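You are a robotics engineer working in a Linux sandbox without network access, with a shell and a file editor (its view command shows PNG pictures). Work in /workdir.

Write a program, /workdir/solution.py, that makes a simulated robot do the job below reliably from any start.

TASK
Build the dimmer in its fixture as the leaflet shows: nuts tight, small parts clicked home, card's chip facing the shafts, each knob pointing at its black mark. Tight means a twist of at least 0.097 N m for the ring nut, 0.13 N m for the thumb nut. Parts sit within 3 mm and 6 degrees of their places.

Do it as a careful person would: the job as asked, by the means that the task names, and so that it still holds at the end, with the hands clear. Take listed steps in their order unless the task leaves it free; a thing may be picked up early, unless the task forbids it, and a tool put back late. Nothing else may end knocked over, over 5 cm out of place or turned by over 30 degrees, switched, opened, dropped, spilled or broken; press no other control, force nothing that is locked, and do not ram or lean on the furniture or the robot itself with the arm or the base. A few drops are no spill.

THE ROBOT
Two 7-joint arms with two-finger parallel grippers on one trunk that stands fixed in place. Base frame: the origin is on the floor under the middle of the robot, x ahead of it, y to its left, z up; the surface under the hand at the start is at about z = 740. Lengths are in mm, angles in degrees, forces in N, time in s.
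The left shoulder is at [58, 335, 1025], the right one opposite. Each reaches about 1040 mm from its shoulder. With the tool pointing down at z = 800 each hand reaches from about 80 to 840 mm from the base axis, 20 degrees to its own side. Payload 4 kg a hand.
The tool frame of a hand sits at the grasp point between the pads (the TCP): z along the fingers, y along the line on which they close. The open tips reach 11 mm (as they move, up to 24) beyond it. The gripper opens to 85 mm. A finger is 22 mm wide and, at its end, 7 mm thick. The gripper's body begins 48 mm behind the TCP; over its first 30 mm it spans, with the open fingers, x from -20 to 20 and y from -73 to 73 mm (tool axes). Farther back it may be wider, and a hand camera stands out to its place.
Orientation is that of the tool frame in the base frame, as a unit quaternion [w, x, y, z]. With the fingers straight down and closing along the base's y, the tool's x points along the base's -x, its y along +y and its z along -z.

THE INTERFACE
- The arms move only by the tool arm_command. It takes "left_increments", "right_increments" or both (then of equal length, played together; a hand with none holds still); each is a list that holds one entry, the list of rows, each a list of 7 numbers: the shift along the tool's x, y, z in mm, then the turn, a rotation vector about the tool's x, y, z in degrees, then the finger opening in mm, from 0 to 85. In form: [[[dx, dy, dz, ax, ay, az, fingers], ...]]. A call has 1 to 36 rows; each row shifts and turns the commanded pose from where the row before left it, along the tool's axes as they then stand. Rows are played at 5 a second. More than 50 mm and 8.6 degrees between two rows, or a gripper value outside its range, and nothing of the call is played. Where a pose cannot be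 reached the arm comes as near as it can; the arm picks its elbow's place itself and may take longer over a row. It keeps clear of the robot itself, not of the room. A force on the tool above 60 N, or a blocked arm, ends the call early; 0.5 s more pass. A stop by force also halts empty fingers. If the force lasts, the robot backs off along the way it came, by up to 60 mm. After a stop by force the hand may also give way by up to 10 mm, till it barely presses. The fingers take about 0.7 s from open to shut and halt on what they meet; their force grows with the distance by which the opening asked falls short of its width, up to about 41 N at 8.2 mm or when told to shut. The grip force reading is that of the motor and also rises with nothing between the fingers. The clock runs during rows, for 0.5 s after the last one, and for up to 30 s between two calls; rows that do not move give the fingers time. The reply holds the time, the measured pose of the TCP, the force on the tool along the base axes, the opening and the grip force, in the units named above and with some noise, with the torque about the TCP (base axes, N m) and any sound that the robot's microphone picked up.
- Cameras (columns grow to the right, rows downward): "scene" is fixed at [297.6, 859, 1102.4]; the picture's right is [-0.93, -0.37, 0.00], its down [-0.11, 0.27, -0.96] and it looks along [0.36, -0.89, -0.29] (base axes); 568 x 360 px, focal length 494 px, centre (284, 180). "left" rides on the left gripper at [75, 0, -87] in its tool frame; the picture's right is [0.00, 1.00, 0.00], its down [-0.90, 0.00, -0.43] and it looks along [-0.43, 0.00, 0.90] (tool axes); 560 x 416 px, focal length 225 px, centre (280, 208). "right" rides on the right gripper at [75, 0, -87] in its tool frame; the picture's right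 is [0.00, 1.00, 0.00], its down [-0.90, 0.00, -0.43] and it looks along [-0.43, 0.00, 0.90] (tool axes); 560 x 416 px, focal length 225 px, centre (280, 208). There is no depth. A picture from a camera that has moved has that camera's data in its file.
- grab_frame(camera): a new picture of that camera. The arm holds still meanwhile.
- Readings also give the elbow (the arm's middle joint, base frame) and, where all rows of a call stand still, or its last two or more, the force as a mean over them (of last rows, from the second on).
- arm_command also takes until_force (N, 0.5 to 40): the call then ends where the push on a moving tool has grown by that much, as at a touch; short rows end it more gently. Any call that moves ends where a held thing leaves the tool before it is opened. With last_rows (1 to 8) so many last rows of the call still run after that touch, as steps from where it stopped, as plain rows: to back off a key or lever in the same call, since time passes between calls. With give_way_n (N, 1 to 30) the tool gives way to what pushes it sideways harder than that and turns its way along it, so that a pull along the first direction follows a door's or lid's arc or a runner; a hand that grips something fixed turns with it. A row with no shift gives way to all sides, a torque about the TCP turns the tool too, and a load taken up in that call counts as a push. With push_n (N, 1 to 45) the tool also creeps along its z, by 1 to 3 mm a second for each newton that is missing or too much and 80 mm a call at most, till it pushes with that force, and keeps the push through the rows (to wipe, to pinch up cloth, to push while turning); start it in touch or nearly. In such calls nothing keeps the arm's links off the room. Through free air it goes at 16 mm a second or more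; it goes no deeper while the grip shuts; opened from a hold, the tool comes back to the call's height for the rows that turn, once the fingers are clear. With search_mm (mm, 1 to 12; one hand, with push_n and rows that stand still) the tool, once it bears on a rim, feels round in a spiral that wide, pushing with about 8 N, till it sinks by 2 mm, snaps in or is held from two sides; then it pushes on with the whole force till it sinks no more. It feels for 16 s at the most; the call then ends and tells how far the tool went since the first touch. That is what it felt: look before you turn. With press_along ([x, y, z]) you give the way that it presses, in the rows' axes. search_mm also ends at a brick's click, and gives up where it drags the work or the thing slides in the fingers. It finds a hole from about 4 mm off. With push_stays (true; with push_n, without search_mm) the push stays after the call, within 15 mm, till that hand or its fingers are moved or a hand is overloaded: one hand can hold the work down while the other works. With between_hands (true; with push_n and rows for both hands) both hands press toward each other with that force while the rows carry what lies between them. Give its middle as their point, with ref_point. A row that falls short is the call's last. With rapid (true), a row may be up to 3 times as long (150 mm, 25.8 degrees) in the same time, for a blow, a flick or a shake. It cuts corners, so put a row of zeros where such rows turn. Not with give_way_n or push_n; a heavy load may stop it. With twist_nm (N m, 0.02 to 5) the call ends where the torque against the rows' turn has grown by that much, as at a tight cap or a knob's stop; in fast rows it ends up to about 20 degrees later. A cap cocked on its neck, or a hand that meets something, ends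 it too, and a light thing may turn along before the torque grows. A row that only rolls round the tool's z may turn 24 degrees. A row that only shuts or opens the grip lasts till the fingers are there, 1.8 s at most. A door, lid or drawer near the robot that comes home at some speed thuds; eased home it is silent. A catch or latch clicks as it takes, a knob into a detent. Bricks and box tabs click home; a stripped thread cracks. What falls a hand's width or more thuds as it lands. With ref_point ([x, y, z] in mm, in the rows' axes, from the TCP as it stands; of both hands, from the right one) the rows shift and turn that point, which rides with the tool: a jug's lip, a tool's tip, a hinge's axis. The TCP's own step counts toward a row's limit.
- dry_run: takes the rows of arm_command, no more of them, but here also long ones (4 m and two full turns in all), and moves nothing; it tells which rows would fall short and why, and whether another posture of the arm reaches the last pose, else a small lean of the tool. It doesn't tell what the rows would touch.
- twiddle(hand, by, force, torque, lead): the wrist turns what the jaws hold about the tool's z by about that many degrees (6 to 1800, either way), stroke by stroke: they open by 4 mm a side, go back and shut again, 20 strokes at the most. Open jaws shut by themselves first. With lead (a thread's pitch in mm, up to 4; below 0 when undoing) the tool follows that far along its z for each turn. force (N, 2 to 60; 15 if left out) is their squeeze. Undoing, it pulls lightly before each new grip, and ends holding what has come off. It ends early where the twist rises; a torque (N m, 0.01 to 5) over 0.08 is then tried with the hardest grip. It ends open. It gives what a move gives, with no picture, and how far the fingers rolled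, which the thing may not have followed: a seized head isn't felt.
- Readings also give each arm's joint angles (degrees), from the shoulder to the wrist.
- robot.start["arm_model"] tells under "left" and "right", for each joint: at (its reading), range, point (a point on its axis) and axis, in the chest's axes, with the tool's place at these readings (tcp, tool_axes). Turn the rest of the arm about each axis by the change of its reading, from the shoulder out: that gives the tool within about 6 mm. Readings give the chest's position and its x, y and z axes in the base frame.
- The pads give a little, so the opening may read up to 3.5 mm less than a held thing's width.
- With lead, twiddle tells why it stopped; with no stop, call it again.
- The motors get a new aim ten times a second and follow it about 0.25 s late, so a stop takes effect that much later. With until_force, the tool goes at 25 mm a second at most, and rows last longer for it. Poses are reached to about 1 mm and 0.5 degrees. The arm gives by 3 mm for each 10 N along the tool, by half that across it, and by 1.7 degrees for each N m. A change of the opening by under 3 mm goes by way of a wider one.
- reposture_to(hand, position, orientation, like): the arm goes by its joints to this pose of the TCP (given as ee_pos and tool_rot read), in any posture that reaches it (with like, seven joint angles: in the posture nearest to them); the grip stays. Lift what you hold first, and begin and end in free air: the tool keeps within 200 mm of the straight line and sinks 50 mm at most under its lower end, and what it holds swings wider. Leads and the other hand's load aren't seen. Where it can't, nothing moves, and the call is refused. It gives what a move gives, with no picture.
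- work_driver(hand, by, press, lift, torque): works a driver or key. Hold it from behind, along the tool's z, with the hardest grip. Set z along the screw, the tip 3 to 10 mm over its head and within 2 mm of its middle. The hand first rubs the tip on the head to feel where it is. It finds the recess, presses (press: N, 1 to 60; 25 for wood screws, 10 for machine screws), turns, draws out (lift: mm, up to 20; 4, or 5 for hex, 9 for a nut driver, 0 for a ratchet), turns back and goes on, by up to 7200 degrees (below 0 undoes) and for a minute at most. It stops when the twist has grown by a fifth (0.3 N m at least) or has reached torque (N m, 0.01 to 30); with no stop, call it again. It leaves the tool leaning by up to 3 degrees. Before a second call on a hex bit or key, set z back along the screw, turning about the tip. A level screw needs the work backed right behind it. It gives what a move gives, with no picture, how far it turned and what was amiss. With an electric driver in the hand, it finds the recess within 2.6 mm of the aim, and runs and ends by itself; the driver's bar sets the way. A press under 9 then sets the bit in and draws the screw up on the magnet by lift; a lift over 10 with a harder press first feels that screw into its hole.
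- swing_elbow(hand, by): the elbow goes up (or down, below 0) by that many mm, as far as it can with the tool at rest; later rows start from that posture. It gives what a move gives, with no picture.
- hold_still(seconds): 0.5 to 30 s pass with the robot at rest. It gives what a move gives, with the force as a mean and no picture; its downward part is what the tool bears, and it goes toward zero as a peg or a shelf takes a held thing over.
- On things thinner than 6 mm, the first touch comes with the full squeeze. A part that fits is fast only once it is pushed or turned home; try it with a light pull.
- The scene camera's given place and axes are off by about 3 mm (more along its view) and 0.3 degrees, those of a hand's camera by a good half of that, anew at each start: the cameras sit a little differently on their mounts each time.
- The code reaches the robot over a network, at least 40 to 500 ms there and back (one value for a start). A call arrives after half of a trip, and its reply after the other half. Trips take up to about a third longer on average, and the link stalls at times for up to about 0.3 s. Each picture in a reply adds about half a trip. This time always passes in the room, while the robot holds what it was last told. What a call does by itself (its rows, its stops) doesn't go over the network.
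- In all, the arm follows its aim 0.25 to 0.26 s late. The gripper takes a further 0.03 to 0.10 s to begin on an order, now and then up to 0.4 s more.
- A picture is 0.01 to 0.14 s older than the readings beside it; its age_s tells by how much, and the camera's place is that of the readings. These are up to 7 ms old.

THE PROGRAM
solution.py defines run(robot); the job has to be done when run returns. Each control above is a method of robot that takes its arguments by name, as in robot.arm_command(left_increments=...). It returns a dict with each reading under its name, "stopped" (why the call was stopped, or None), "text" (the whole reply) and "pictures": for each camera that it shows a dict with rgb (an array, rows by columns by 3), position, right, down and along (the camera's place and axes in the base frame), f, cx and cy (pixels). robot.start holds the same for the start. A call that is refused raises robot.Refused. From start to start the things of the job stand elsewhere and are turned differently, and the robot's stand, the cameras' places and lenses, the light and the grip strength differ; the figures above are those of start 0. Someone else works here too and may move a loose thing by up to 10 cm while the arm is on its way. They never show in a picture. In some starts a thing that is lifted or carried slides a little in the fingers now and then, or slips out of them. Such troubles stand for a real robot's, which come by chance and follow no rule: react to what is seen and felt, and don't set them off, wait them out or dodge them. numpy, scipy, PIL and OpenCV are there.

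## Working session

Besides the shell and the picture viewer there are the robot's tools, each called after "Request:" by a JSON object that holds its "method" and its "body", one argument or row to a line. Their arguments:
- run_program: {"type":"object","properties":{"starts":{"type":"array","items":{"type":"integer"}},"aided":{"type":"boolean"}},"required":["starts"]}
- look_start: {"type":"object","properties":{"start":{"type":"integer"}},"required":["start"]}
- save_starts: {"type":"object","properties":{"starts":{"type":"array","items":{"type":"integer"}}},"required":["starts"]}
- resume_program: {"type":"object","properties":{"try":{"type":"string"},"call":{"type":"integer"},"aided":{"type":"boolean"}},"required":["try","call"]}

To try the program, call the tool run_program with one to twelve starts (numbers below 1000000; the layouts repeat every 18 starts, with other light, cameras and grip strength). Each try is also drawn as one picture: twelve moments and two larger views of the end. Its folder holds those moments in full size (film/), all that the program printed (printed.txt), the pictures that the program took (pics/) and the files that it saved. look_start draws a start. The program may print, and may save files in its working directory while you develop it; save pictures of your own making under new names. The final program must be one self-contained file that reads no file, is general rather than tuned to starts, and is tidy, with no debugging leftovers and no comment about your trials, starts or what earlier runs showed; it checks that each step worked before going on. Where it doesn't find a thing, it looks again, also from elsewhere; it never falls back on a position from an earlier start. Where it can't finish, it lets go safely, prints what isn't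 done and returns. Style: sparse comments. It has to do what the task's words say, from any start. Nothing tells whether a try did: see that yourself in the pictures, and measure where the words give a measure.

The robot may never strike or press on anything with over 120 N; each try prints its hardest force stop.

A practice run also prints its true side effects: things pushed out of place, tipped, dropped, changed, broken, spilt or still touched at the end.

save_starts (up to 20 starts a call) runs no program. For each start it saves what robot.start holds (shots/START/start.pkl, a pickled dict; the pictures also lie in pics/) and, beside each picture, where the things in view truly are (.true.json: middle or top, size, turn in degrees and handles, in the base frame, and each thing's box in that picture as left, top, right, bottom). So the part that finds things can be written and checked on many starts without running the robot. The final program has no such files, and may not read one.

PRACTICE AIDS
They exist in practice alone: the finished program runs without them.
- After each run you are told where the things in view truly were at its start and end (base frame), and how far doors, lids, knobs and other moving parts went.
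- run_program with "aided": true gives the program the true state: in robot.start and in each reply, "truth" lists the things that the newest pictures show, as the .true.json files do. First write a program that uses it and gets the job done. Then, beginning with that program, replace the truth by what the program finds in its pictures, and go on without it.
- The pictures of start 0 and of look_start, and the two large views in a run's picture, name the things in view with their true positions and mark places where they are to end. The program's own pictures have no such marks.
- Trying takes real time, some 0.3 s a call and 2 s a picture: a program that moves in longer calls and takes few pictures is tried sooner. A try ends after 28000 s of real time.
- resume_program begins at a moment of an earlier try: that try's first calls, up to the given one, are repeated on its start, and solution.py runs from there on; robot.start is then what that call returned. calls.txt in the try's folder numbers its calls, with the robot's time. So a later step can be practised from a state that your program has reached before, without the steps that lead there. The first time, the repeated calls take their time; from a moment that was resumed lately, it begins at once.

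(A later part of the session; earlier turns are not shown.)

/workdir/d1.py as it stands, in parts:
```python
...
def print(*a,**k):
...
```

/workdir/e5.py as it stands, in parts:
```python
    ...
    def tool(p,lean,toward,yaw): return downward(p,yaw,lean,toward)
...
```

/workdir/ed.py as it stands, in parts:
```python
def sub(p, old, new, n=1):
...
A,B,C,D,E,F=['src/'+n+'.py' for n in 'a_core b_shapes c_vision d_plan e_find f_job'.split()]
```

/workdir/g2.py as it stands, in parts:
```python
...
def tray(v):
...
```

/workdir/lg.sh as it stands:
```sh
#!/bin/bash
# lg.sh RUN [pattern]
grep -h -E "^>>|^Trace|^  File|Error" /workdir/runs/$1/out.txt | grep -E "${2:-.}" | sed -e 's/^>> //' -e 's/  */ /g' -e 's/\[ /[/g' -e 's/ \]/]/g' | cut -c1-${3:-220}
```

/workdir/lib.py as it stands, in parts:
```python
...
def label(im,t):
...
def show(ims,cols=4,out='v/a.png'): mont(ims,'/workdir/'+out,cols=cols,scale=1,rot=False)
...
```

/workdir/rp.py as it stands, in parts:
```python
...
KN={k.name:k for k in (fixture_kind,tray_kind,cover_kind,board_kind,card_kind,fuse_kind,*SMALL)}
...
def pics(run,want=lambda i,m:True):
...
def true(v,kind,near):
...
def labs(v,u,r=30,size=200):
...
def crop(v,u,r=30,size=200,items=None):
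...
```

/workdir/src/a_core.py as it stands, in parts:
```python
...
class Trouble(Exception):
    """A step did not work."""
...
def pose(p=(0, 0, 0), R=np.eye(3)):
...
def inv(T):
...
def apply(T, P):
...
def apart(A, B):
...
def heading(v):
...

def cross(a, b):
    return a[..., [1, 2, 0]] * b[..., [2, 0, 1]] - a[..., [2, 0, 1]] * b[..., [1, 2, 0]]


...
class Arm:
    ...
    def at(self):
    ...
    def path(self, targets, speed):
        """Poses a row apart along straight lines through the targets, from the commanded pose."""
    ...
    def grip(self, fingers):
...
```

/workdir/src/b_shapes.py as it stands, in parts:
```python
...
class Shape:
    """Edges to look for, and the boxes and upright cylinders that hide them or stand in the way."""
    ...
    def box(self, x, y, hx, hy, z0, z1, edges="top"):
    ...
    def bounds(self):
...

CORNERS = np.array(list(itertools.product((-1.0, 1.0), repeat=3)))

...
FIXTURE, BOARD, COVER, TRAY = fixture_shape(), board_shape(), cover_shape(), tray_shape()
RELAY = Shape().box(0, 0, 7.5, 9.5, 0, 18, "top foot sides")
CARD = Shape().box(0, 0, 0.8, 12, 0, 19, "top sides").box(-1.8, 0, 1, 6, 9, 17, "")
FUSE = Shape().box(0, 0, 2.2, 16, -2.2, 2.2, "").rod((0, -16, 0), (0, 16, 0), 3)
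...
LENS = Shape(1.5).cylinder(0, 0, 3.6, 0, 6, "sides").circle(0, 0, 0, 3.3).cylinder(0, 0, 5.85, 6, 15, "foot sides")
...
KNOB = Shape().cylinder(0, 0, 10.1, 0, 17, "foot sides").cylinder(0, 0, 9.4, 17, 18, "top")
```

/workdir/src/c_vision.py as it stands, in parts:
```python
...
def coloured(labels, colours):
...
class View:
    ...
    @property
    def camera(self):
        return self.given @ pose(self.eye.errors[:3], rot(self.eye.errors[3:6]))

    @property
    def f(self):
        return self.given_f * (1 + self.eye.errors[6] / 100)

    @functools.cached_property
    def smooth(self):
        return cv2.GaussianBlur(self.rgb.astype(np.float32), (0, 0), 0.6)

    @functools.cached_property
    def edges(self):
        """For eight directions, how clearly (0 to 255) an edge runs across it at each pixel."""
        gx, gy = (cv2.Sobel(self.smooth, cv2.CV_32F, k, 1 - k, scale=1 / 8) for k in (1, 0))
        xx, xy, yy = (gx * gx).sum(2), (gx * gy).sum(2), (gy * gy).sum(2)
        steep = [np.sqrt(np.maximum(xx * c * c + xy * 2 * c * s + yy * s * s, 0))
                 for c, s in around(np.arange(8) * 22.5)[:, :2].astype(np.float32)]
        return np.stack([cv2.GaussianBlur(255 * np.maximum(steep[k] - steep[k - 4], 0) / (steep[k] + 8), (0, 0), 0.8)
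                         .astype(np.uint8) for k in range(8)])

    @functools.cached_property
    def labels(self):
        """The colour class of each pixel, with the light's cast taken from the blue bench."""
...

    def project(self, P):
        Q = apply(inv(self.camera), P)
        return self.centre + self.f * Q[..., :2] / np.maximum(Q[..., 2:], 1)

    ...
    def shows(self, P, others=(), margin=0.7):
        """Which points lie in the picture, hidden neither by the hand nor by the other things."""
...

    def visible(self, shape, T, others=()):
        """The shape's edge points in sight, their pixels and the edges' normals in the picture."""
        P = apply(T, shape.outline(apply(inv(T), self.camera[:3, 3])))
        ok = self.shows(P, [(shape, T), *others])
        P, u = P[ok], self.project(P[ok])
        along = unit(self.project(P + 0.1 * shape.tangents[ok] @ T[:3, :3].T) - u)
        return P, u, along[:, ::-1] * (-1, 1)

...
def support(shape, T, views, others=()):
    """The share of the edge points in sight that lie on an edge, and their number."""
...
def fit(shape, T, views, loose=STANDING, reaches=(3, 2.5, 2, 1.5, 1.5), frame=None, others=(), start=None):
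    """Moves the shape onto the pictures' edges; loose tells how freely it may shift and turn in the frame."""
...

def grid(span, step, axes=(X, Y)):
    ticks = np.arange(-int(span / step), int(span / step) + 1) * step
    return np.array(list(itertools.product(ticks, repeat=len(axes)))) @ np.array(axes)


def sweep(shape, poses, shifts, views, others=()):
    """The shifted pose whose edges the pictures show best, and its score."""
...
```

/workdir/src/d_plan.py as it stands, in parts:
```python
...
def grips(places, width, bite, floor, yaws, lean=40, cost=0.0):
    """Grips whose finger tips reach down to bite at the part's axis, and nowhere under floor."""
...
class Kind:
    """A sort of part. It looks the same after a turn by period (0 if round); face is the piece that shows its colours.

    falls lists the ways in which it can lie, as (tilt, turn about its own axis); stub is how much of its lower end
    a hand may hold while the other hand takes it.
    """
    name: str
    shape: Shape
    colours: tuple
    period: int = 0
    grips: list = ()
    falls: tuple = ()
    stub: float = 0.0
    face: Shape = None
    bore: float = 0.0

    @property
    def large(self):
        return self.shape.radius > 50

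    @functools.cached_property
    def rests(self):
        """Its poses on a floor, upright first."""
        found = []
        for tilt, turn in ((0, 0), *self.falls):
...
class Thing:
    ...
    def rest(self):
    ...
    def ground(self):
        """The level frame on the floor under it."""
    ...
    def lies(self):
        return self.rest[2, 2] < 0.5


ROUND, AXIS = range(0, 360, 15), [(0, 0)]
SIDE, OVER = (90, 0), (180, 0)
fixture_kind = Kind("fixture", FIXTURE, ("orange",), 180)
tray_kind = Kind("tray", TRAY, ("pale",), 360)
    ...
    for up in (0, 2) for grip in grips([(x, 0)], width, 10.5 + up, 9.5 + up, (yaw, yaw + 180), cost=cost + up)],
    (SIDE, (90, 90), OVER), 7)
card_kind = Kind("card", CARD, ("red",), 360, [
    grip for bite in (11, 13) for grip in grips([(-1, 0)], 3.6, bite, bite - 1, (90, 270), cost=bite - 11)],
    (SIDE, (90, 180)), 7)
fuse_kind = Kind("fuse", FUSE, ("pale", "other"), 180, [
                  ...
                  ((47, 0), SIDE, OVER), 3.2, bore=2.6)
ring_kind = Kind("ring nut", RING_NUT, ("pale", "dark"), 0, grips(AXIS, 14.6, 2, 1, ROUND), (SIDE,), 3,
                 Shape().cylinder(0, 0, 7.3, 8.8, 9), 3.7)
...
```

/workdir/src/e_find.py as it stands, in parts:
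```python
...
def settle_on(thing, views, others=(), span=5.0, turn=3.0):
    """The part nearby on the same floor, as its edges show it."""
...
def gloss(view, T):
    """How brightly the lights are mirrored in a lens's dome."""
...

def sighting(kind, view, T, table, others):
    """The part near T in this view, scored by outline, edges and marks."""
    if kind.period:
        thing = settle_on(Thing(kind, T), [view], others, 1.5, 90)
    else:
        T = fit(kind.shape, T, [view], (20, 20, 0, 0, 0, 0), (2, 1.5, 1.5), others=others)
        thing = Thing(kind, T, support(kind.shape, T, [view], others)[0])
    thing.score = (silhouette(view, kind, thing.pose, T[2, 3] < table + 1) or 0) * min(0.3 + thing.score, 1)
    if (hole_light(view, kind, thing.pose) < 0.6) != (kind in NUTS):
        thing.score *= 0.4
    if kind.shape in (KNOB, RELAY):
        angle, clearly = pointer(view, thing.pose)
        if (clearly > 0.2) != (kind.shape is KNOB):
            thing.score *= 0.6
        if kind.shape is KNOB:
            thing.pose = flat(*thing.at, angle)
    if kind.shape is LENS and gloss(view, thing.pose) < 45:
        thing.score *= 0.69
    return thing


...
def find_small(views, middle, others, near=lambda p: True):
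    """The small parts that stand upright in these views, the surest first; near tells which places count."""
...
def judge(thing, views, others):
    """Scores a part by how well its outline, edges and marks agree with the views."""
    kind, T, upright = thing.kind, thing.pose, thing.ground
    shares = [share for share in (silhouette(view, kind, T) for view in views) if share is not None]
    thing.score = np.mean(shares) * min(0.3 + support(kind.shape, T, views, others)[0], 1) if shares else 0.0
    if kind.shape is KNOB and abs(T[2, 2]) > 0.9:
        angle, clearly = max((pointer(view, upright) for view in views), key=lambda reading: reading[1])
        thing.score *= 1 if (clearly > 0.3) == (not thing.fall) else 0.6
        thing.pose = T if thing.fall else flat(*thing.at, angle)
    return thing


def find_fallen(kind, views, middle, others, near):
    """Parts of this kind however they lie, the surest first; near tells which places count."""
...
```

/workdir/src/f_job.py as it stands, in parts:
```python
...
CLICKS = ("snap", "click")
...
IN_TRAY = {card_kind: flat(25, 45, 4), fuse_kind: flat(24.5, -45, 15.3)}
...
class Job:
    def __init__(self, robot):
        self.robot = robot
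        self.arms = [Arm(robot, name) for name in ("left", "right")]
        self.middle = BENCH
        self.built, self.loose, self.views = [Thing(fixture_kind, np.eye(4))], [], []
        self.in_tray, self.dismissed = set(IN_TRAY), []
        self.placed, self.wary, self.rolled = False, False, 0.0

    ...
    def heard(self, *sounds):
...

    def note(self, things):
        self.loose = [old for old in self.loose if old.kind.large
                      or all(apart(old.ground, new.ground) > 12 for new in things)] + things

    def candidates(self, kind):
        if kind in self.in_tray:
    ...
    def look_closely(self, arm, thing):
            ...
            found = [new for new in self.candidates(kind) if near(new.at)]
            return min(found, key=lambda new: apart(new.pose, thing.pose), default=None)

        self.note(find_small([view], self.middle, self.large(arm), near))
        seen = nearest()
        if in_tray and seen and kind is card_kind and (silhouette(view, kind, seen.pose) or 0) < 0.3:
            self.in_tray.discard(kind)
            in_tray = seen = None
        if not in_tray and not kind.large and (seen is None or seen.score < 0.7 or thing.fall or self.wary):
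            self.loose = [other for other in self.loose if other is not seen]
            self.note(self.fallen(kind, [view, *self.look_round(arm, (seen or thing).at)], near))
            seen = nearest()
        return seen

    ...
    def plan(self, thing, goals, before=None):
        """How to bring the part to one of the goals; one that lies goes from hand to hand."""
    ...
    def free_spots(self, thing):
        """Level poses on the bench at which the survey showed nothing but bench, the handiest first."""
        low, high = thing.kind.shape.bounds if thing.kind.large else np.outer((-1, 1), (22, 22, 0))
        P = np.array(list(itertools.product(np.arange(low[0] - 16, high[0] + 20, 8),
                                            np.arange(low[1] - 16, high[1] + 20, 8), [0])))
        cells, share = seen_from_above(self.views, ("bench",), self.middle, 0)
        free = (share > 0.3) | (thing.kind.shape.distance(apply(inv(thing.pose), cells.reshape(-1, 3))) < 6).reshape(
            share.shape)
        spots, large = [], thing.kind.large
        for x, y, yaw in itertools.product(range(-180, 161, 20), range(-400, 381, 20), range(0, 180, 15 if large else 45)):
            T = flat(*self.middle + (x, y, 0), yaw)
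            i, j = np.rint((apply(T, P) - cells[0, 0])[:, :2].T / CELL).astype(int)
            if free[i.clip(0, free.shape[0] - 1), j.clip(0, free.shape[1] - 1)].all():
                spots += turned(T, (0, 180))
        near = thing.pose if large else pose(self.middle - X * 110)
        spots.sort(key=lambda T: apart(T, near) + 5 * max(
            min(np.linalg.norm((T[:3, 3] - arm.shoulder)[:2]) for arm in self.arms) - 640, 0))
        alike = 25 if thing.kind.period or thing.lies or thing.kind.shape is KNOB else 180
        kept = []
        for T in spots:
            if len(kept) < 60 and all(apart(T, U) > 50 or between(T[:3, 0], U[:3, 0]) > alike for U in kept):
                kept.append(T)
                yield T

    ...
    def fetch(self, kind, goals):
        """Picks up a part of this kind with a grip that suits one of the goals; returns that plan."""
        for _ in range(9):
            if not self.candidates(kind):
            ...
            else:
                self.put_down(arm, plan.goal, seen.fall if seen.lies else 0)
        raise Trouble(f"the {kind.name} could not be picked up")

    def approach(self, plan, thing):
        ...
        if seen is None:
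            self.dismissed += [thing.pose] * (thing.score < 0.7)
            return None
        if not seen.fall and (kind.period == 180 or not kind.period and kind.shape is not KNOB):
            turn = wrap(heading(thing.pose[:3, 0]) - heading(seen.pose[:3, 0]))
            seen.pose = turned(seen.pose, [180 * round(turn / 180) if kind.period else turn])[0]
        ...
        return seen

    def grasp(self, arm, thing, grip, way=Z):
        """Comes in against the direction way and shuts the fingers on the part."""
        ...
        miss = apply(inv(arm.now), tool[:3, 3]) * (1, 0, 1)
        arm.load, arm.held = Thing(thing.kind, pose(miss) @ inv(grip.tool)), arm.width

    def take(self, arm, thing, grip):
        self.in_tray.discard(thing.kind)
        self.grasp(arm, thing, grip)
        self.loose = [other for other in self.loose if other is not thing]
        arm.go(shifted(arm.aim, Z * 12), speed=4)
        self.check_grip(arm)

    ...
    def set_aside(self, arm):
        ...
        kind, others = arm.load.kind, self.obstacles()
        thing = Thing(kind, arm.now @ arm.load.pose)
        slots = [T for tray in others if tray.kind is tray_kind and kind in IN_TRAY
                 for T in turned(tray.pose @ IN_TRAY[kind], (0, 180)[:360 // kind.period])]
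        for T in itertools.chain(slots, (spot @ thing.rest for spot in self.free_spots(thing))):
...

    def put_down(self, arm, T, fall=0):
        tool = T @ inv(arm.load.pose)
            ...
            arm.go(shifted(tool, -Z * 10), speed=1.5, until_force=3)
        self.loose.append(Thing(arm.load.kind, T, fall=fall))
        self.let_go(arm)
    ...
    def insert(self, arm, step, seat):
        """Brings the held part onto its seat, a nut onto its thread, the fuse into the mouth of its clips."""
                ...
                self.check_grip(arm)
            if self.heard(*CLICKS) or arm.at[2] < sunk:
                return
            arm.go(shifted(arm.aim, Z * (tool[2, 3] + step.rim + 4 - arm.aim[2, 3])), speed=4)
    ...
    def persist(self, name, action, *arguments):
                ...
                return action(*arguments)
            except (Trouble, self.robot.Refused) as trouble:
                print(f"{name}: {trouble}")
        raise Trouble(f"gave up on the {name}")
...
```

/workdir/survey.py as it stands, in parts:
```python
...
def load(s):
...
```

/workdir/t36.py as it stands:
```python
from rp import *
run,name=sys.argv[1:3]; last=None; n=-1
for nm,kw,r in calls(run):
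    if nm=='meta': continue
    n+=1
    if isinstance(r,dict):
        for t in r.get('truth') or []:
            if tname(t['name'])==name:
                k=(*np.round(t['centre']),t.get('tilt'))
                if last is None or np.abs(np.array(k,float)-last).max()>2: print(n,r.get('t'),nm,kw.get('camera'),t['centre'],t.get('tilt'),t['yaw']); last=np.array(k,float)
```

View /workdir/v/a.png

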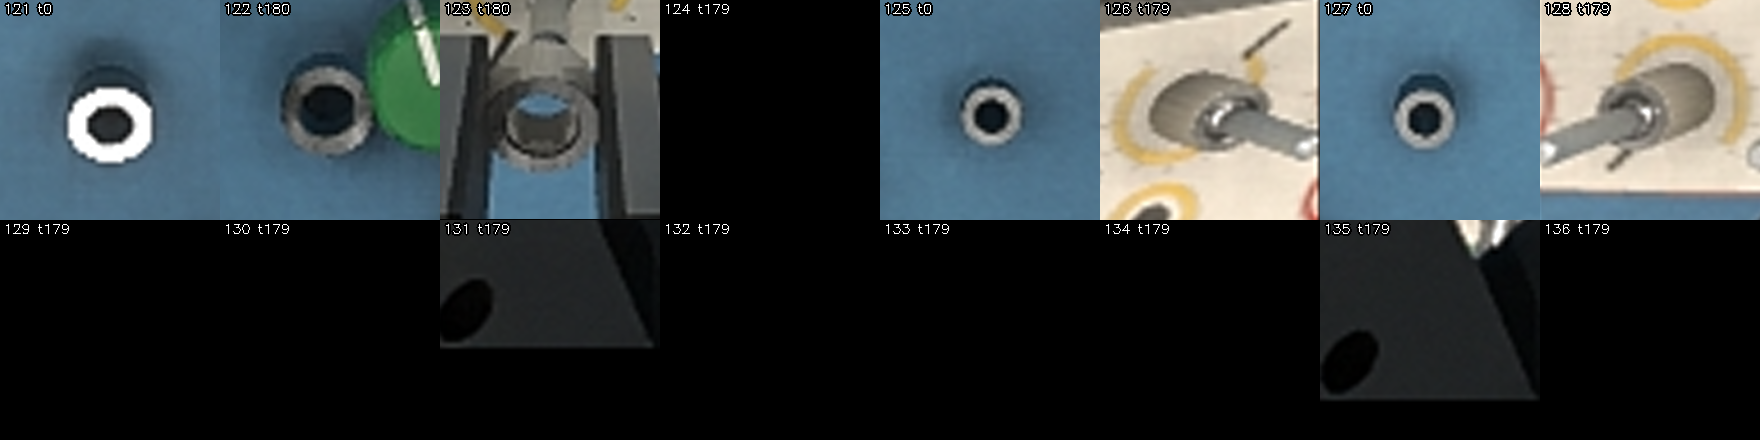

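```bash
cd /workdir && cat ed.py && cp -r src src_v19 && cat > p1.py <<'E'
from ed import *
sub(B,'''RELAY = Shape().box(0, 0, 7.5, 9.5, 0, 18, "top foot sides")
''','''RELAY = Shape().box(0, 0, 7.5, 9.5, 3, 18, "top foot sides").box(0, 0, 0.1, 0.1, 0, 3, "")
''')
sub(C,'''    def project(self, P):''','''    @functools.cached_property
    def glints(self):
        """The pixels at and beside small bright spots."""
        above = cv2.morphologyEx(self.smooth.min(2), cv2.MORPH_TOPHAT, np.ones((7, 7), np.uint8))
        return cv2.dilate(above, None) > 45

    def project(self, P):''')
sub(D,'''    a hand may hold while the other hand takes it.
''','''    a hand may hold while the other hand takes it. marks tell one side from another: points and their colours,
    which for bare metal are none.
''')
sub(D,'''    bore: float = 0.0
''','''    bore: float = 0.0
    marks: tuple = ()
''')
sub(D,'''    (SIDE, (90, 90), OVER), 7)''','''    (SIDE, (90, 90), OVER), 7, marks=((lattice((-5, 5), (-7, 7), [1]), ()),))''')
sub(D,'''    (SIDE, (90, 180)), 7)''','''    (SIDE, (90, 180)), 7, marks=((lattice((-0.9, 0.9), range(-9, 10, 2), [3]), ("yellow", "orange")),
                                 (lattice([-2.9], range(-4, 5, 2), (12, 14)), ("dark", "pale", "other")),
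                                 (lattice([0.9], range(-4, 5, 2), (12, 14)), ("red",))))''')
sub(A,'''def cross(a, b):''','''def lattice(*ticks):
    return np.array(list(itertools.product(*ticks)), float)


def cross(a, b):''')
sub(B,'CORNERS = np.array(list(itertools.product((-1.0, 1.0), repeat=3)))','CORNERS = lattice((-1, 1), (-1, 1), (-1, 1))')
sub(C,'return np.array(list(itertools.product(ticks, repeat=len(axes)))) @ np.array(axes)','return lattice(ticks, ticks, [0])')
sub(C,'def grid(span, step, axes=(X, Y)):','def grid(span, step):')
sub(F,'''        P = np.array(list(itertools.product(np.arange(low[0] - 16, high[0] + 20, 8),
                                            np.arange(low[1] - 16, high[1] + 20, 8), [0])))
''','''        P = lattice(np.arange(low[0] - 16, high[0] + 20, 8), np.arange(low[1] - 16, high[1] + 20, 8), [0])
''')
sub(E,'''def sighting(kind''','''def marks_seen(view, kind, T):
    """For each of the part's marks that faces the camera, whether it shows."""
    found = []
    for points, colours in kind.marks:
        P = apply(T, points)
        u = np.rint(view.project(P[view.shows(P, [(kind.shape, T)])])).astype(int)
        found += list(coloured(view.labels[u[:, 1], u[:, 0]], colours) if colours else view.glints[u[:, 1], u[:, 0]])
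    return found


def sighting(kind''')
sub(E,'''    if kind.shape is KNOB and abs(T[2, 2]) > 0.9:
''','''    marks = [seen for view in views for seen in marks_seen(view, kind, T)]
    thing.score *= 0.6 + np.mean(marks) if marks and thing.fall else 1
    if kind.shape is KNOB and abs(T[2, 2]) > 0.9:
''')
E
python p1.py && grep -n "grid(" src/*.py && cat > t47.py <<'E'
# replay of the fallen finder on look_closely + look_round groups
from rp import *
k=KN[sys.argv[1]]
for run in sys.argv[2:]:
    G=[]
    def go(G):
        v=G[0]; t=true(G[-1],k,G[-1].tool[:3,3])
        if t is None or np.linalg.norm(np.array(t['centre'])[:2]-G[-1].tool[:2,3])>45 or t['centre'][2]>765: return
        c=np.array(t['centre']); key=(run,round(t['tilt']/20),*np.round(c[:2]/5))
        if done.get(key,0)>1: return
        done[key]=done.get(key,0)+1
        t0=time.time()
        near=lambda p:np.linalg.norm(p[:2]-c[:2])<60
        f=find_fallen(k,G,v.F[:3,3],v.large,near); s=[x for x in find_small([v],v.F[:3,3],v.large,near) if x.kind is k]
        mid=(k.shape.bounds[0]+k.shape.bounds[1])/2
        print(run,v.i,'true tilt',t['tilt'],'z',t['foot_top_z'],'yaw',t['yaw'],'|',[(x.fall,round(x.score,2),(c-apply(x.pose,mid)).round(1),round(heading(x.ground[:3,0]))) for x in f[:2]],'small',[(round(x.score,2)) for x in s[:1]],f'{time.time()-t0:.0f}s')
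    done={}
    for v in pics(run,lambda i,m:m['caller'][-1] in('look_closely','look_round')):
        if v.caller[-1]=='look_closely': G=[v]
        elif G:
            G.append(v)
            if len(G)==4: go(G); G=[]
E
python t47.py relay 019_start0 019_start9 019_start12; python t47.py card 019_start0 019_start9 019_start13
```

```text
def sub(p, old, new, n=1):
    p='/workdir/'+p; s=open(p).read(); assert s.count(old)==n,(p,old,s.count(old)); open(p,'w').write(s.replace(old,new))
def span(p, a, b, new):
    p='/workdir/'+p; s=open(p).read(); assert s.count(a)==1,(a,s.count(a)); i=s.index(a); j=s.index(b,i+1) if b else len(s); open(p,'w').write(s[:i]+new+s[j:])
A,B,C,D,E,F=['src/'+n+'.py' for n in 'a_core b_shapes c_vision d_plan e_find f_job'.split()]
src/c_vision.py:183:def grid(span, step):
src/e_find.py:45:    T, _ = sweep(kind.shape, poses, grid(span, max(span / 6, 0.6)), views, others)
src/e_find.py:160:    P = grid(4.6, 0.4)
src/f_job.py:166:        arm.fixture = calibrate(arm.eye, sweep(FIXTURE, turned(T, range(-4, 5, 2)), grid(10, 1.5), views)[0], views)
019_start0 20 true tilt 0 z [740.0, 758.0] yaw 81.0 | [(0, np.float64(0.99), array([ 0.3, -0.4,  0.1]), 173)] small [np.float64(0.95)] 9s
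019_start0 24 true tilt 0 z [740.0, 758.0] yaw 81.0 | [(0, np.float64(0.99), array([ 0. , -0.1,  0.1]), -7)] small [np.float64(0.95)] 9s
019_start0 36 true tilt 0 z [740.0, 758.0] yaw 78.0 | [(0, np.float64(1.0), array([ 0.3, -0.8,  0.1]), 169)] small [np.float64(0.95)] 10s
019_start0 40 true tilt 0 z [740.0, 758.0] yaw 78.0 | [(0, np.float64(1.0), array([ 0.1, -0.9,  0.1]), 168)] small [np.float64(0.95)] 9s
019_start0 52 true tilt 0 z [740.0, 758.0] yaw 135.0 | [(0, np.float64(1.0), array([ 0.6, -0.3,  0.1]), 45)] small [np.float64(0.95)] 9s
019_start0 56 true tilt 90 z [740.0, 759.0] yaw 45.0 | [(2, np.float64(1.43), array([ 0.4, -0. , -0.3]), -135)] small [np.float64(0.72)] 11s
019_start0 60 true tilt 90 z [740.0, 759.0] yaw 45.0 | [(2, np.float64(1.57), array([ 0.5,  0.1, -0.3]), -134)] small [np.float64(0.73)] 11s
019_start0 76 true tilt 0 z [740.0, 758.0] yaw -135.0 | [(0, np.float64(1.0), array([ 0.6, -0. ,  0.2]), 135)] small [np.float64(0.95)] 11s
019_start0 84 true tilt 90 z [740.0, 759.0] yaw 45.0 | [(2, np.float64(1.49), array([ 1.3, -0.7, -0.3]), -136)] small [np.float64(0.66)] 11s
019_start0 88 true tilt 90 z [740.0, 759.0] yaw 45.0 | [(2, np.float64(1.5), array([ 0.4, -1.1, -0.4]), -134)] small [np.float64(0.61)] 10s
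019_start0 104 true tilt 180 z [740.0, 758.0] yaw -135.0 | [(3, np.float64(1.45), array([ 0.6, -0.3,  0.2]), 135)] small [np.float64(0.9)] 11s
019_start0 108 true tilt 180 z [740.0, 758.0] yaw -135.0 | [(3, np.float64(1.44), array([-0.3, -0.7,  0.1]), 136)] small [np.float64(0.94)] 11s
019_start9 28 true tilt 90 z [740.0, 755.0] yaw -109.0 | [(1, np.float64(1.23), array([-0.4, -0.1,  0. ]), 162)] small [np.float64(0.84)] 10s
019_start9 32 true tilt 90 z [740.0, 755.0] yaw -109.0 | [(1, np.float64(1.31), array([-0.5, -0.1,  0. ]), 161)] small [np.float64(0.77)] 9s
019_start9 48 true tilt 90 z [740.0, 755.0] yaw 45.0 | [(1, np.float64(1.38), array([ 0.4, -1.4,  0.1]), 136)] small [np.float64(0.82)] 11s
019_start9 52 true tilt 90 z [740.0, 755.0] yaw 45.0 | [(1, np.float64(1.33), array([-0.3, -0.6,  0. ]), 136)] small [np.float64(0.89)] 9s
019_start12 20 true tilt 90 z [740.0, 755.0] yaw -126.0 | [(1, np.float64(1.4), array([-1.1,  0.2,  0.7]), -35)] small [np.float64(0.89)] 10s
019_start12 24 true tilt 90 z [740.0, 755.0] yaw -126.0 | [(1, np.float64(1.4), array([-1. , -0. ,  0.7]), -35)] small [np.float64(0.91)] 11s
019_start12 28 true tilt 0 z [740.0, 758.0] yaw -90.0 | [(0, np.float64(1.0), array([ 0.4, -0.3,  0. ]), 0)] small [np.float64(0.95)] 10s
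019_start12 32 true tilt 0 z [740.0, 758.0] yaw -90.0 | [(0, np.float64(1.0), array([ 0.4, -0.3,  0. ]), 0)] small [np.float64(0.95)] 9s
019_start0 121 true tilt 90 z [744.0, 748.0] yaw -134.0 | [(2, np.float64(1.15), array([ 0.1, -0.5,  0.3]), 136)] small [] 7s
019_start0 125 true tilt 90 z [740.0, 744.0] yaw -135.0 | [(2, np.float64(1.15), array([-0.4, -0.6,  0.3]), 135)] small [] 7s
019_start0 129 true tilt 90 z [740.0, 744.0] yaw -135.0 | [(2, np.float64(1.14), array([-0.5, -0.6,  0.3]), 135)] small [] 7s
019_start9 84 true tilt 90 z [740.0, 744.0] yaw 92.0 | [(2, np.float64(1.18), array([-0.6,  0.1,  0.7]), 3)] small [] 6s
019_start9 88 true tilt 90 z [740.0, 744.0] yaw 92.0 | [(2, np.float64(1.16), array([-0.6,  0.1,  0.7]), 3)] small [] 6s
019_start9 92 true tilt 90 z [740.0, 744.0] yaw 45.0 | [(2, np.float64(1.17), array([-0.7, -0.2,  0.7]), -45)] small [] 7s
019_start13 23 true tilt 102 z [740.0, 748.0] yaw -164.0 | [(1, np.float64(0.88), array([ 1.2, -0.6,  2.2]), -73)] small [] 5s
019_start13 27 true tilt 102 z [740.0, 748.0] yaw -164.0 | [(1, np.float64(0.89), array([ 1.2, -0.7,  2.2]), -74)] small [] 5s
019_start13 39 true tilt 90 z [740.0, 744.0] yaw -91.0 | [(1, np.float64(0.97), array([ 0.8, -0.6,  0.2]), -1)] small [] 7s
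019_start13 43 true tilt 90 z [740.0, 744.0] yaw -91.0 | [(1, np.float64(0.96), array([0.4, 0.8, 0.3]), -1)] small [] 6s
```

```bash
cd /workdir && cat > t48.py <<'E'
from rp import *
k=relay_kind
for run in sys.argv[1:]:
    out=[]
    for v in pics(run,lambda i,m:m['caller'][-1]=='look_closely'):
        t=true(v,k,v.tool[:3,3])
        if t is None or np.linalg.norm(np.array(t['centre'])[:2]-v.tool[:2,3])>45 or t['centre'][2]>765: continue
        c=np.array(t['centre']); near=lambda p:np.linalg.norm(p[:2]-c[:2])<20
        s=[x for x in find_small([v],v.F[:3,3],v.large,near) if x.kind is k]
        if not s: out.append((t['tilt'],None)); continue
        T=s[0].pose
        u=np.rint(v.project(apply(T,grid(12,1)+Z*13))).astype(int)
        out.append((t['tilt'],round(float(s[0].score),2),int(v.glints[u[:,1],u[:,0]].sum()),float(np.linalg.norm(s[0].at[:2]-c[:2]).round(1))))
    print(run,out)
E
python t48.py 019_start0 019_start9 019_start12 019_start2 019_start13 019_start7 018_start{1,3,5,7}; ls runs | grep 016 | tr '\n' ' '
```

```text
019_start0 [(0, 0.94, 0, 1.2), (0, 0.95, 0, 0.6), (0, 0.95, 0, 0.1), (0, 0.95, 0, 0.5), (0, 0.95, 0, 0.7), (0, 0.95, 0, 0.5), (0, 0.93, 0, 0.7), (0, 0.9, 0, 0.4), (0, 0.95, 0, 1.0), (90, 0.72, 55, 0.6), (90, 0.73, 47, 0.7), (90, 0.76, 53, 3.0), (90, 0.68, 31, 4.4), (0, 0.95, 0, 0.9), (0, 0.95, 0, 0.8), (90, 0.66, 65, 1.7), (90, 0.61, 50, 1.6), (90, 0.72, 26, 1.8), (90, 0.73, 40, 2.7), (90, 0.66, 26, 3.9), (180, 0.9, 17, 0.6), (180, 0.94, 38, 2.5)]
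019_start9 [(0, 0.95, 0, 0.9), (90, 0.84, 35, 0.1), (90, 0.77, 30, 1.2), (90, 0.84, 27, 0.3), (90, 0.94, 54, 2.0), (90, 0.84, 33, 0.4), (90, 0.82, 34, 1.8), (90, 0.89, 20, 2.9), (90, 0.92, 46, 2.3), (90, 0.9, 53, 2.7), (90, 0.88, 35, 1.8)]
019_start12 [(0, 0.95, 0, 1.3), (90, 0.89, 18, 3.5), (90, 0.91, 0, 3.4), (0, 0.95, 0, 0.5), (0, 0.95, 0, 0.5), (0, 0.95, 0, 0.8)]
019_start2 [(0, 0.94, 0, 0.6)]
019_start13 [(0, 0.94, 0, 1.7)]
019_start7 [(0, 0.95, 0, 0.7)]
018_start1 [(0, 0.95, 0, 0.9)]
018_start3 [(0, 0.95, 0, 0.7)]
018_start5 [(0, 0.93, 0, 0.7)]
018_start7 [(0, 0.94, 0, 0.7)]
016_start1 016_start10 016_start11 016_start16 016_start2 016_start3 016_start4 016_start5 016_start6 016_start7 016_start8 016_start9 
```

```bash
cd /workdir && cat > p2.py <<'E'
from ed import *
sub(E,'''    if kind.shape is LENS and gloss(view, thing.pose) < 45:
        thing.score *= 0.69
''','''    if kind.shape is LENS and gloss(view, thing.pose) < 45 or kind is relay_kind and shows_pins(view, thing.pose):
        thing.score *= 0.69
''')
sub(E,'''def marks_seen(view, kind, T):
    """For each of the part's marks that faces the camera, whether it shows."""
    found = []
    for points, colours in kind.marks:
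        P = apply(T, points)
        u = np.rint(view.project(P[view.shows(P, [(kind.shape, T)])])).astype(int)
        found += list(coloured(view.labels[u[:, 1], u[:, 0]], colours) if colours else view.glints[u[:, 1], u[:, 0]])
    return found
''','''def shows_pins(view, T):
    return view.glints[view.pixels(apply(T, grid(13, 1) + Z * 13))].sum() > 5


def marks_seen(view, kind, T):
    """For each of the part's marks that faces the camera, whether it shows."""
    found = []
    for points, colours in kind.marks:
        pixels = view.pixels(apply(T, points), [(kind.shape, T)])
        found += list(coloured(view.labels[pixels], colours) if colours else view.glints[pixels])
    return found
''')
sub(C,'''    def visible(self, shape''','''    def pixels(self, P, others=()):
        """The rows and columns of those points that are in sight."""
        return tuple(np.rint(self.project(P[self.shows(P, others)])).astype(int).T[::-1])

    def visible(self, shape''')
sub(D,'grips(AXIS, 14.6, 2, 1, ROUND), (SIDE,), 3,','grips(AXIS, 14.6, 2, 1, ROUND), (SIDE, OVER), 3,')
sub(E,'''    thing.score *= 0.6 + np.mean(marks) if marks and thing.fall else 1
''','''    thing.score *= 0.6 + np.mean(marks) if marks and thing.fall else 1
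    if kind is ring_kind and T[2, 2] < -0.9:
        thing.score = 0.0
''')
# job
sub(F,'''        self.in_tray, self.dismissed = set(IN_TRAY), []
        self.placed, self.wary''','''        self.in_tray, self.dismissed, self.upturned = set(IN_TRAY), [], None
        self.placed, self.wary''')
sub(F,'''    def note(self, things):
''','''    def note(self, things):
        for thing in things:
            if thing.kind is ring_kind and not thing.fall and self.upturned and apart(thing.pose, self.upturned.pose) < 12:
                thing.pose, thing.fall = thing.pose @ ring_kind.rests[-1], len(ring_kind.falls)
''')
sub(F,'''        if not in_tray and not kind.large and (seen is None or seen.score < 0.7 or thing.fall or self.wary):
''','''        sure = seen and seen.score > 0.7 and apart(seen.pose, thing.pose) < 12 and not thing.fall and not self.wary
        if not (sure or in_tray or kind.large):
''')
sub(F,'''            self.dismissed += [thing.pose] * (thing.score < 0.7)
            return None
        if not seen.fall and (kind.period == 180 or not kind.period and kind.shape is not KNOB):
''','''            self.dismissed += [thing.pose] if thing.score < 0.7 else []
            return None
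        if abs(seen.pose[2, 2]) > 0.9 and kind.period < 360 and (seen.fall or kind.shape is not KNOB):
''')
sub(F,'''        arm.load, arm.held = Thing(thing.kind, pose(miss) @ inv(grip.tool)), arm.width
''','''        arm.load = Thing(thing.kind, pose(miss) @ inv(grip.tool), fall=thing.fall if thing.lies else 0)
        arm.held = arm.width
''')
sub(F,'''                self.put_down(arm, plan.goal, seen.fall if seen.lies else 0)''','''                self.put_down(arm, plan.goal)''')
sub(F,'''        thing = Thing(kind, arm.now @ arm.load.pose)
        slots = [T for tray in others if tray.kind is tray_kind and kind in IN_TRAY
''','''        thing = Thing(kind, arm.now @ arm.load.pose, fall=arm.load.fall)
        slots = [T for tray in others if tray.kind is tray_kind and kind in IN_TRAY and not thing.fall
''')
sub(F,'''    def put_down(self, arm, T, fall=0):''','''    def put_down(self, arm, T):''')
sub(F,'''Thing(arm.load.kind, T, fall=fall))''','''Thing(arm.load.kind, T, fall=arm.load.fall))''')
E
python p2.py; grep -n "upturned" src/*.py
```

```text
src/f_job.py:59:        self.in_tray, self.dismissed, self.upturned = set(IN_TRAY), [], None
src/f_job.py:205:            if thing.kind is ring_kind and not thing.fall and self.upturned and apart(thing.pose, self.upturned.pose) < 12:
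```

```bash
cd /workdir && cat > p3.py <<'E'
from ed import *
sub(F,'set(IN_TRAY), [], None','set(IN_TRAY), [], []')
sub(F,'''            if thing.kind is ring_kind and not thing.fall and self.upturned and apart(thing.pose, self.upturned.pose) < 12:
                thing.pose, thing.fall = thing.pose @ ring_kind.rests[-1], len(ring_kind.falls)
''','''            if thing.kind is ring_kind and not thing.fall and any(apart(thing.pose, T) < 12 for T in self.upturned):
                thing.turn_over()
''')
sub(D,'''        return self.rest[2, 2] < 0.5
''','''        return self.rest[2, 2] < 0.5

    def turn_over(self):
        self.fall = 1 + self.kind.falls.index(OVER)
        self.pose = self.pose @ self.rest
''')
sub(E,'''    if kind is ring_kind and T[2, 2] < -0.9:
        thing.score = 0.0
''','''    if kind is ring_kind and T[2, 2] < -0.9:
        thing.score = 0.0  # its ends look alike; only the thread tells them apart
''')
sub(F,'''        self.grasp(arm, thing, grip)
        self.loose =''','''        self.grasp(arm, thing, grip)
        self.upturned = [T for T in self.upturned if apart(T, thing.pose) > 12]
        self.loose =''')
sub(F,'''        self.loose.append(Thing(arm.load.kind, T, fall=arm.load.fall))
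''','''        self.loose.append(Thing(arm.load.kind, T, fall=arm.load.fall))
        self.upturned += [T] if T[2, 2] < -0.9 else []
''')
sub(F,'''            if self.heard(*CLICKS) or arm.at[2] < sunk:
''','''            if step.kind is ring_kind and arm.at[2] < tool[2, 3] + 2:
                arm.load.turn_over()
                raise Trouble(f"the {step.name} slid over its thread: it is upside down")
            if self.heard(*CLICKS) or arm.at[2] < sunk:
''')
sub(F,'''            except (Trouble, self.robot.Refused) as trouble:
                print(f"{name}: {trouble}")''','''            except Exception as trouble:
                print(f"{name}: {trouble}")''')
sub(F,'''        except (Trouble, self.robot.Refused) as trouble:
            print(f"withdrawing''','''        except Exception as trouble:
            print(f"withdrawing''')
E
python p3.py; grep -h ">> insert ring" runs/01[5-9]*/out.txt | sed 's/.*\[//; s/\].*//' | awk '{print $3}' | sort -n | tr '\n' ' '; ./lg.sh 019_start2 'DROP|!!|fallen|HANDOVER|STOP|====|insert|CRASH|hover|put_down' 170 | sed -n '/==== fuse/,$p'
```

```text
0.52 4.66 ==== fuse t= 420.0 call 132 02:02:53 cpu=118
hover right fuse 0.5s [-1.01 -0.75 -0. -0.27] s=1.00 fall=0 TRUE d=[-1. 1. -0.4] yaw=-0 tilt=9
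DROP fuse 0 30
!! fuse the fuse slipped in the fingers or out of them
==== fuse t= 440.9 call 143 02:03:20 cpu=119
fallen fuse 4s ["('fuse', 643, -207, 43)"]
fallen fuse 7s ["('fuse', 587, 17, 30) TRUE d=[81. -395. 9.3] yaw=-180 tilt=45"]
fallen fuse 8s ["('fuse', 727, -605, 42) TRUE d=[-58.1 228.9 15.7] yaw=-115 tilt=45", "('fuse', 587, 17, 30) TRUE d=[81. -395. 9.3] yaw=-180 tilt=45"]
!! fuse no fuse was found
==== fuse t= 510.7 call 161 02:05:12 cpu=159
hover right fuse 0.5s [-0.33 -0.5 -0. -0.01] s=1.00 fall=0 TRUE d=[4. -1.1 2.6] yaw=-0 tilt=45
insert fuse False [0.96 0.05 0.63] 17s
!! fuse the fuse is not in its place
==== fuse t= 616.8 call 200 02:07:38 cpu=170
fallen fuse 4s ["('fuse', 615, -183, 31) TRUE d=[121.4 107.6 -11.7] yaw=111 tilt=113"]
fallen fuse 6s []
fallen fuse 9s ["('fuse', 728, -607, 51) TRUE d=[8.9 531.9 0.7] yaw=-112 tilt=113"]
fallen fuse 3s ["('fuse', 579, -594, 58) TRUE d=[157.7 518.2 0.7] yaw=-67 tilt=113", "('fuse', 710, -596, 54) TRUE d=[26.5 520.1 0.7] yaw=-74 tilt=113"]
hover right fuse 3.9s [20.53 5.38 0. -37.41] s=0.54 fall=0 TRUE d=[26.5 520.1 0.7] yaw=-74 tilt=113
fallen fuse 4s ["('fuse', 537, -708, 48) TRUE d=[199.3 632.6 0.7] yaw=18 tilt=113"]
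hover right fuse 5.0s None
CRASH Traceback (most recent call last):
```

```bash
cd /workdir && python t36.py 019_start2 fuse | tail -5; python t36.py 019_start12 fuse | tail -8; python - <<'E'
import sys; sys.path.insert(0,'/workdir')
from rp import *
L=[]
for run,lo in (('019_start2',50),('019_start12',40)):
  n=0
  for v in pics(run,lambda i,m:i>lo and 'survey' in m['caller']):
    t=true(v,fuse_kind,v.tool[:3,3])
    if t is None or t['centre'][2]>760 or n>=8: continue
    c=np.array(t['centre']); u=v.project(c); print(v.i,t['centre'],t['tilt'],t['yaw']); n+=1
    L+=[label(crop(v,u,40,200),f"{v.i}"),labs(v,u,40,200)]
show(L[:32],8)
E
```

```text
180 577.3 arm_command None [656.0, -100.0, 782.0] 44 -90.0
183 582.8 arm_command None [658.0, -100.0, 773.0] 45 -90.0
184 584.0 arm_command None [658.0, -103.0, 772.0] 45 -90.0
189 594.6 arm_command None [658.0, -103.0, 772.0] 50 -90.0
190 599.1 arm_command None [737.0, -76.0, 743.0] 113 -70.0
160 473.3 arm_command None [615.0, -276.0, 817.0] 39 -90.0
161 474.8 arm_command None [615.0, -277.0, 755.0] 81 -90.0
195 608.4 arm_command None [614.0, -274.0, 768.0] 81 -90.0
196 614.0 arm_command None [602.0, -2.0, 823.0] 81 -90.0
197 617.1 arm_command None [602.0, -1.0, 785.0] 81 -90.0
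199 619.8 arm_command None [603.0, -1.0, 778.0] 81 -90.0
200 622.2 arm_command None [603.0, -1.0, 772.0] 82 -90.0
209 642.1 arm_command None [602.0, -1.0, 768.0] 102 -90.0
51 [664.0, -375.0, 755.0] 9 -90.0
52 [664.0, -375.0, 755.0] 9 -90.0
53 [664.0, -375.0, 755.0] 9 -90.0
54 [664.0, -375.0, 755.0] 9 -90.0Traceback (most recent call last):
  File "<stdin>", line 10, in <module>
  File "/workdir/rp.py", line 30, in labs
    x,y=np.maximum(np.asarray(u).astype(int)-r,0); return cv2.resize(PAL[v.labels[y:y+2*r,x:x+2*r]],(size,size),interpolation=0)
                                                          ~~~~~~~~~~^^^^^^^^^^^^^^^^^^^^^^^^^^^^^^^^^^^^^^^^^^^^^^^^^^^^^^^^^^^^
cv2.error: OpenCV(4.12.0) /io/opencv/modules/imgproc/src/resize.cpp:4208: error: (-215:Assertion failed) !ssize.empty() in function 'resize'
```

View /workdir/v/a.png

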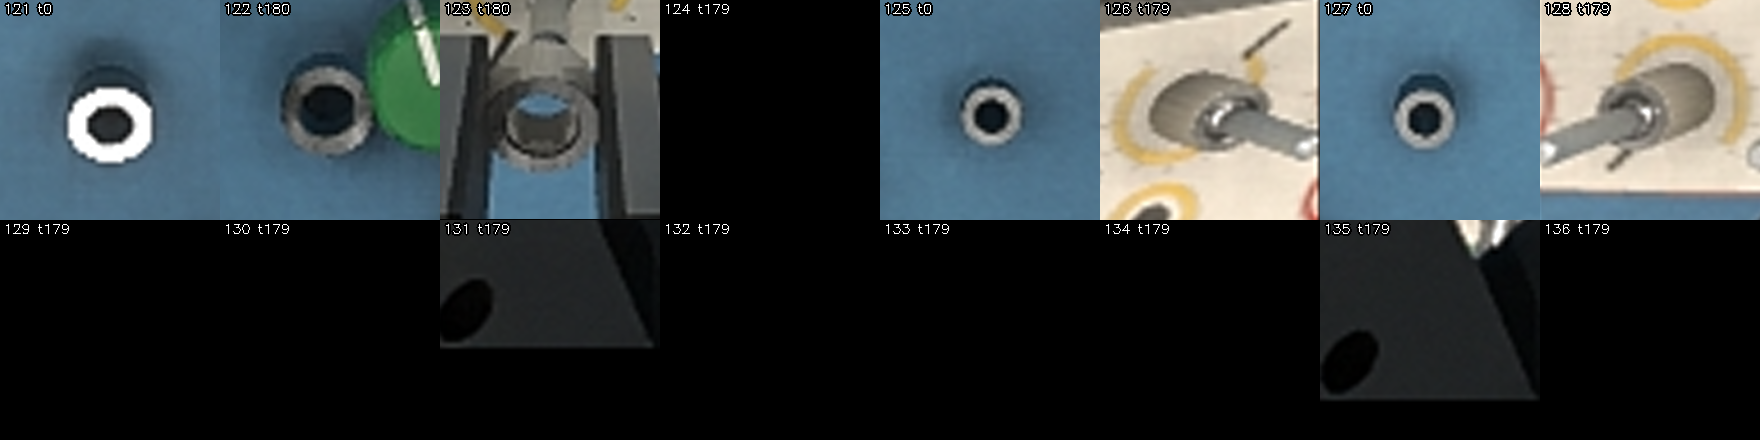

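```bash
cd /workdir && python - <<'E'
import sys; sys.path.insert(0,'/workdir')
from rp import *
L=[]
for run,lo in (('019_start2',54),):
  for v in pics(run,lambda i,m:i>lo):
    t=true(v,fuse_kind,v.tool[:3,3])
    if t is None or t['centre'][2]>760: continue
    c=np.array(t['centre']); u=v.project(c)
    if not v.shows(c[None])[0] or (u<30).any(): continue
    print(v.i,v.caller[-1],t['centre'],t['tilt'],t['yaw'])
    L+=[label(crop(v,u,40,200),f"{v.i}"),labs(v,u,40,200)]
show(L[:40],8)
E
```

```text
59 look_closely [664.0, -375.0, 755.0] 9 -90.0
61 survey [669.0, -377.0, 758.0] 45 -90.0
65 survey [669.0, -377.0, 758.0] 45 -90.0
67 survey [669.0, -377.0, 758.0] 45 -90.0
69 survey [669.0, -377.0, 758.0] 45 -90.0
71 survey [669.0, -377.0, 758.0] 45 -90.0
73 survey [669.0, -377.0, 758.0] 45 -90.0
76 look_closely [669.0, -377.0, 758.0] 45 -90.0
78 shows_part [737.0, -76.0, 743.0] 113 -70.0
79 look_round [737.0, -76.0, 743.0] 113 -70.0
80 look_round [737.0, -76.0, 743.0] 113 -70.0
81 look_round [737.0, -76.0, 743.0] 113 -70.0
82 survey [737.0, -76.0, 743.0] 113 -70.0
83 survey [737.0, -76.0, 743.0] 113 -70.0
84 survey [737.0, -76.0, 743.0] 113 -70.0
85 survey [737.0, -76.0, 743.0] 113 -70.0
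86 survey [737.0, -76.0, 743.0] 113 -70.0
87 survey [737.0, -76.0, 743.0] 113 -70.0
92 survey [737.0, -76.0, 743.0] 113 -70.0
```

View /workdir/v/a.png

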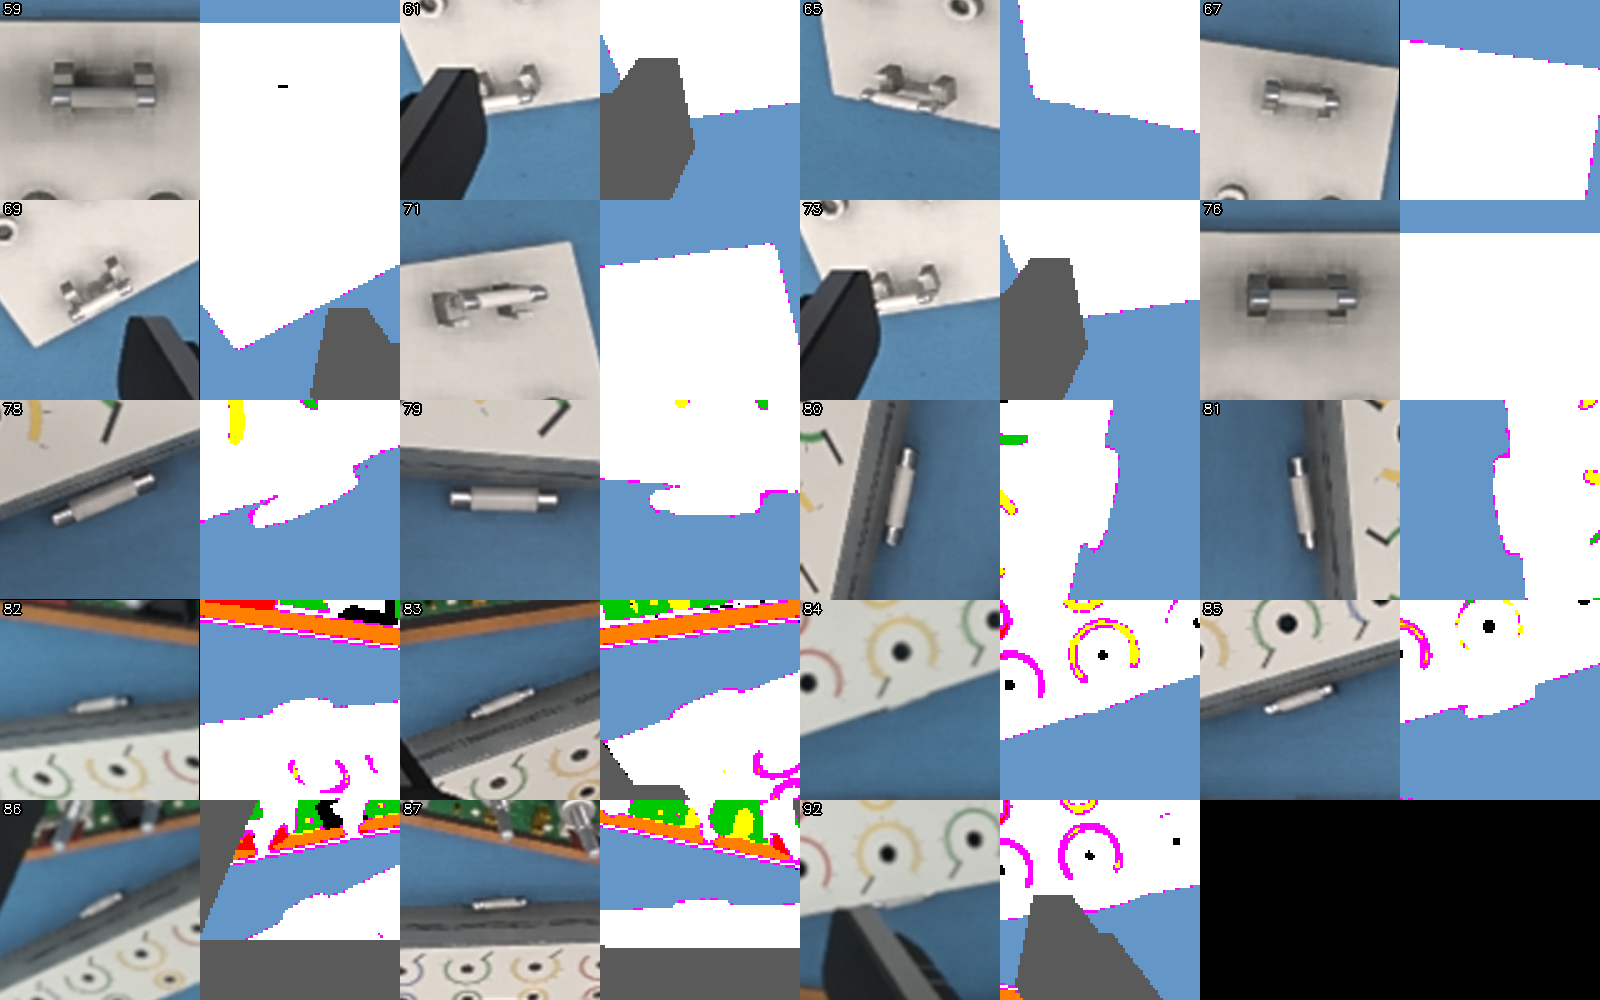

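```bash
cd /workdir && cat > t49.py <<'E'
from rp import *
k=fuse_kind
for run in sys.argv[1:]:
    out=[]
    for v in pics(run,lambda i,m:m['caller'][-1] in('look_closely','look_round')):
        tr=[t for t in v.loose if t.kind is tray_kind]
        if not tr: continue
        T=tr[0].pose@IN_TRAY[k]
        if apart(T,v.tool)>50 or len(out)>5: continue
        T=settle_on(tr[0],[v],v.built).pose@IN_TRAY[k]
        t=true(v,k,v.tool[:3,3]); c=np.array(t['centre']) if t else np.zeros(3)
        U,s=sweep(FUSE,[T],lattice(np.arange(-8,8,.5),[0],[0]),[v])
        U=fit(FUSE,U,[v],(5,5,0,0,0,5))
        out.append(f"{v.i} {'in' if np.linalg.norm(c-T[:3,3])<3 else 'on' if np.linalg.norm(c-T[:3,3])<10 else 'out'} sup {support(FUSE,T,[v])[0]:.2f} best {s:.2f} {support(FUSE,U,[v])[0]:.2f} dx {(U-T)[0,3]:.1f}")
    print(run,*out,sep=' | ')
E
python t49.py 019_start0 019_start9 019_start12 019_start2 019_start7 018_start{1,3,5,7}
```

```text
019_start0 | 124 in sup 0.62 best 0.42 0.61 dx -0.1
019_start9 | 98 in sup 0.87 best 0.46 0.88 dx -0.0 | 124 out sup 0.27 best 0.17 0.39 dx 7.2
019_start12 | 45 in sup 0.66 best 0.48 0.65 dx 0.7 | 62 in sup 0.59 best 0.44 0.68 dx 7.0
019_start2 | 59 in sup 0.67 best 0.49 0.63 dx 4.3 | 76 on sup 0.60 best 0.50 0.90 dx 3.1
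019_start7 | 21 in sup 0.58 best 0.49 0.65 dx 0.0
018_start1 | 21 in sup 0.51 best 0.45 0.54 dx -0.2
018_start3 | 21 in sup 0.57 best 0.45 0.63 dx 3.9
018_start5 | 22 in sup 0.68 best 0.47 0.70 dx 0.4
018_start7 | 22 in sup 0.27 best 0.46 0.47 dx -2.6
```

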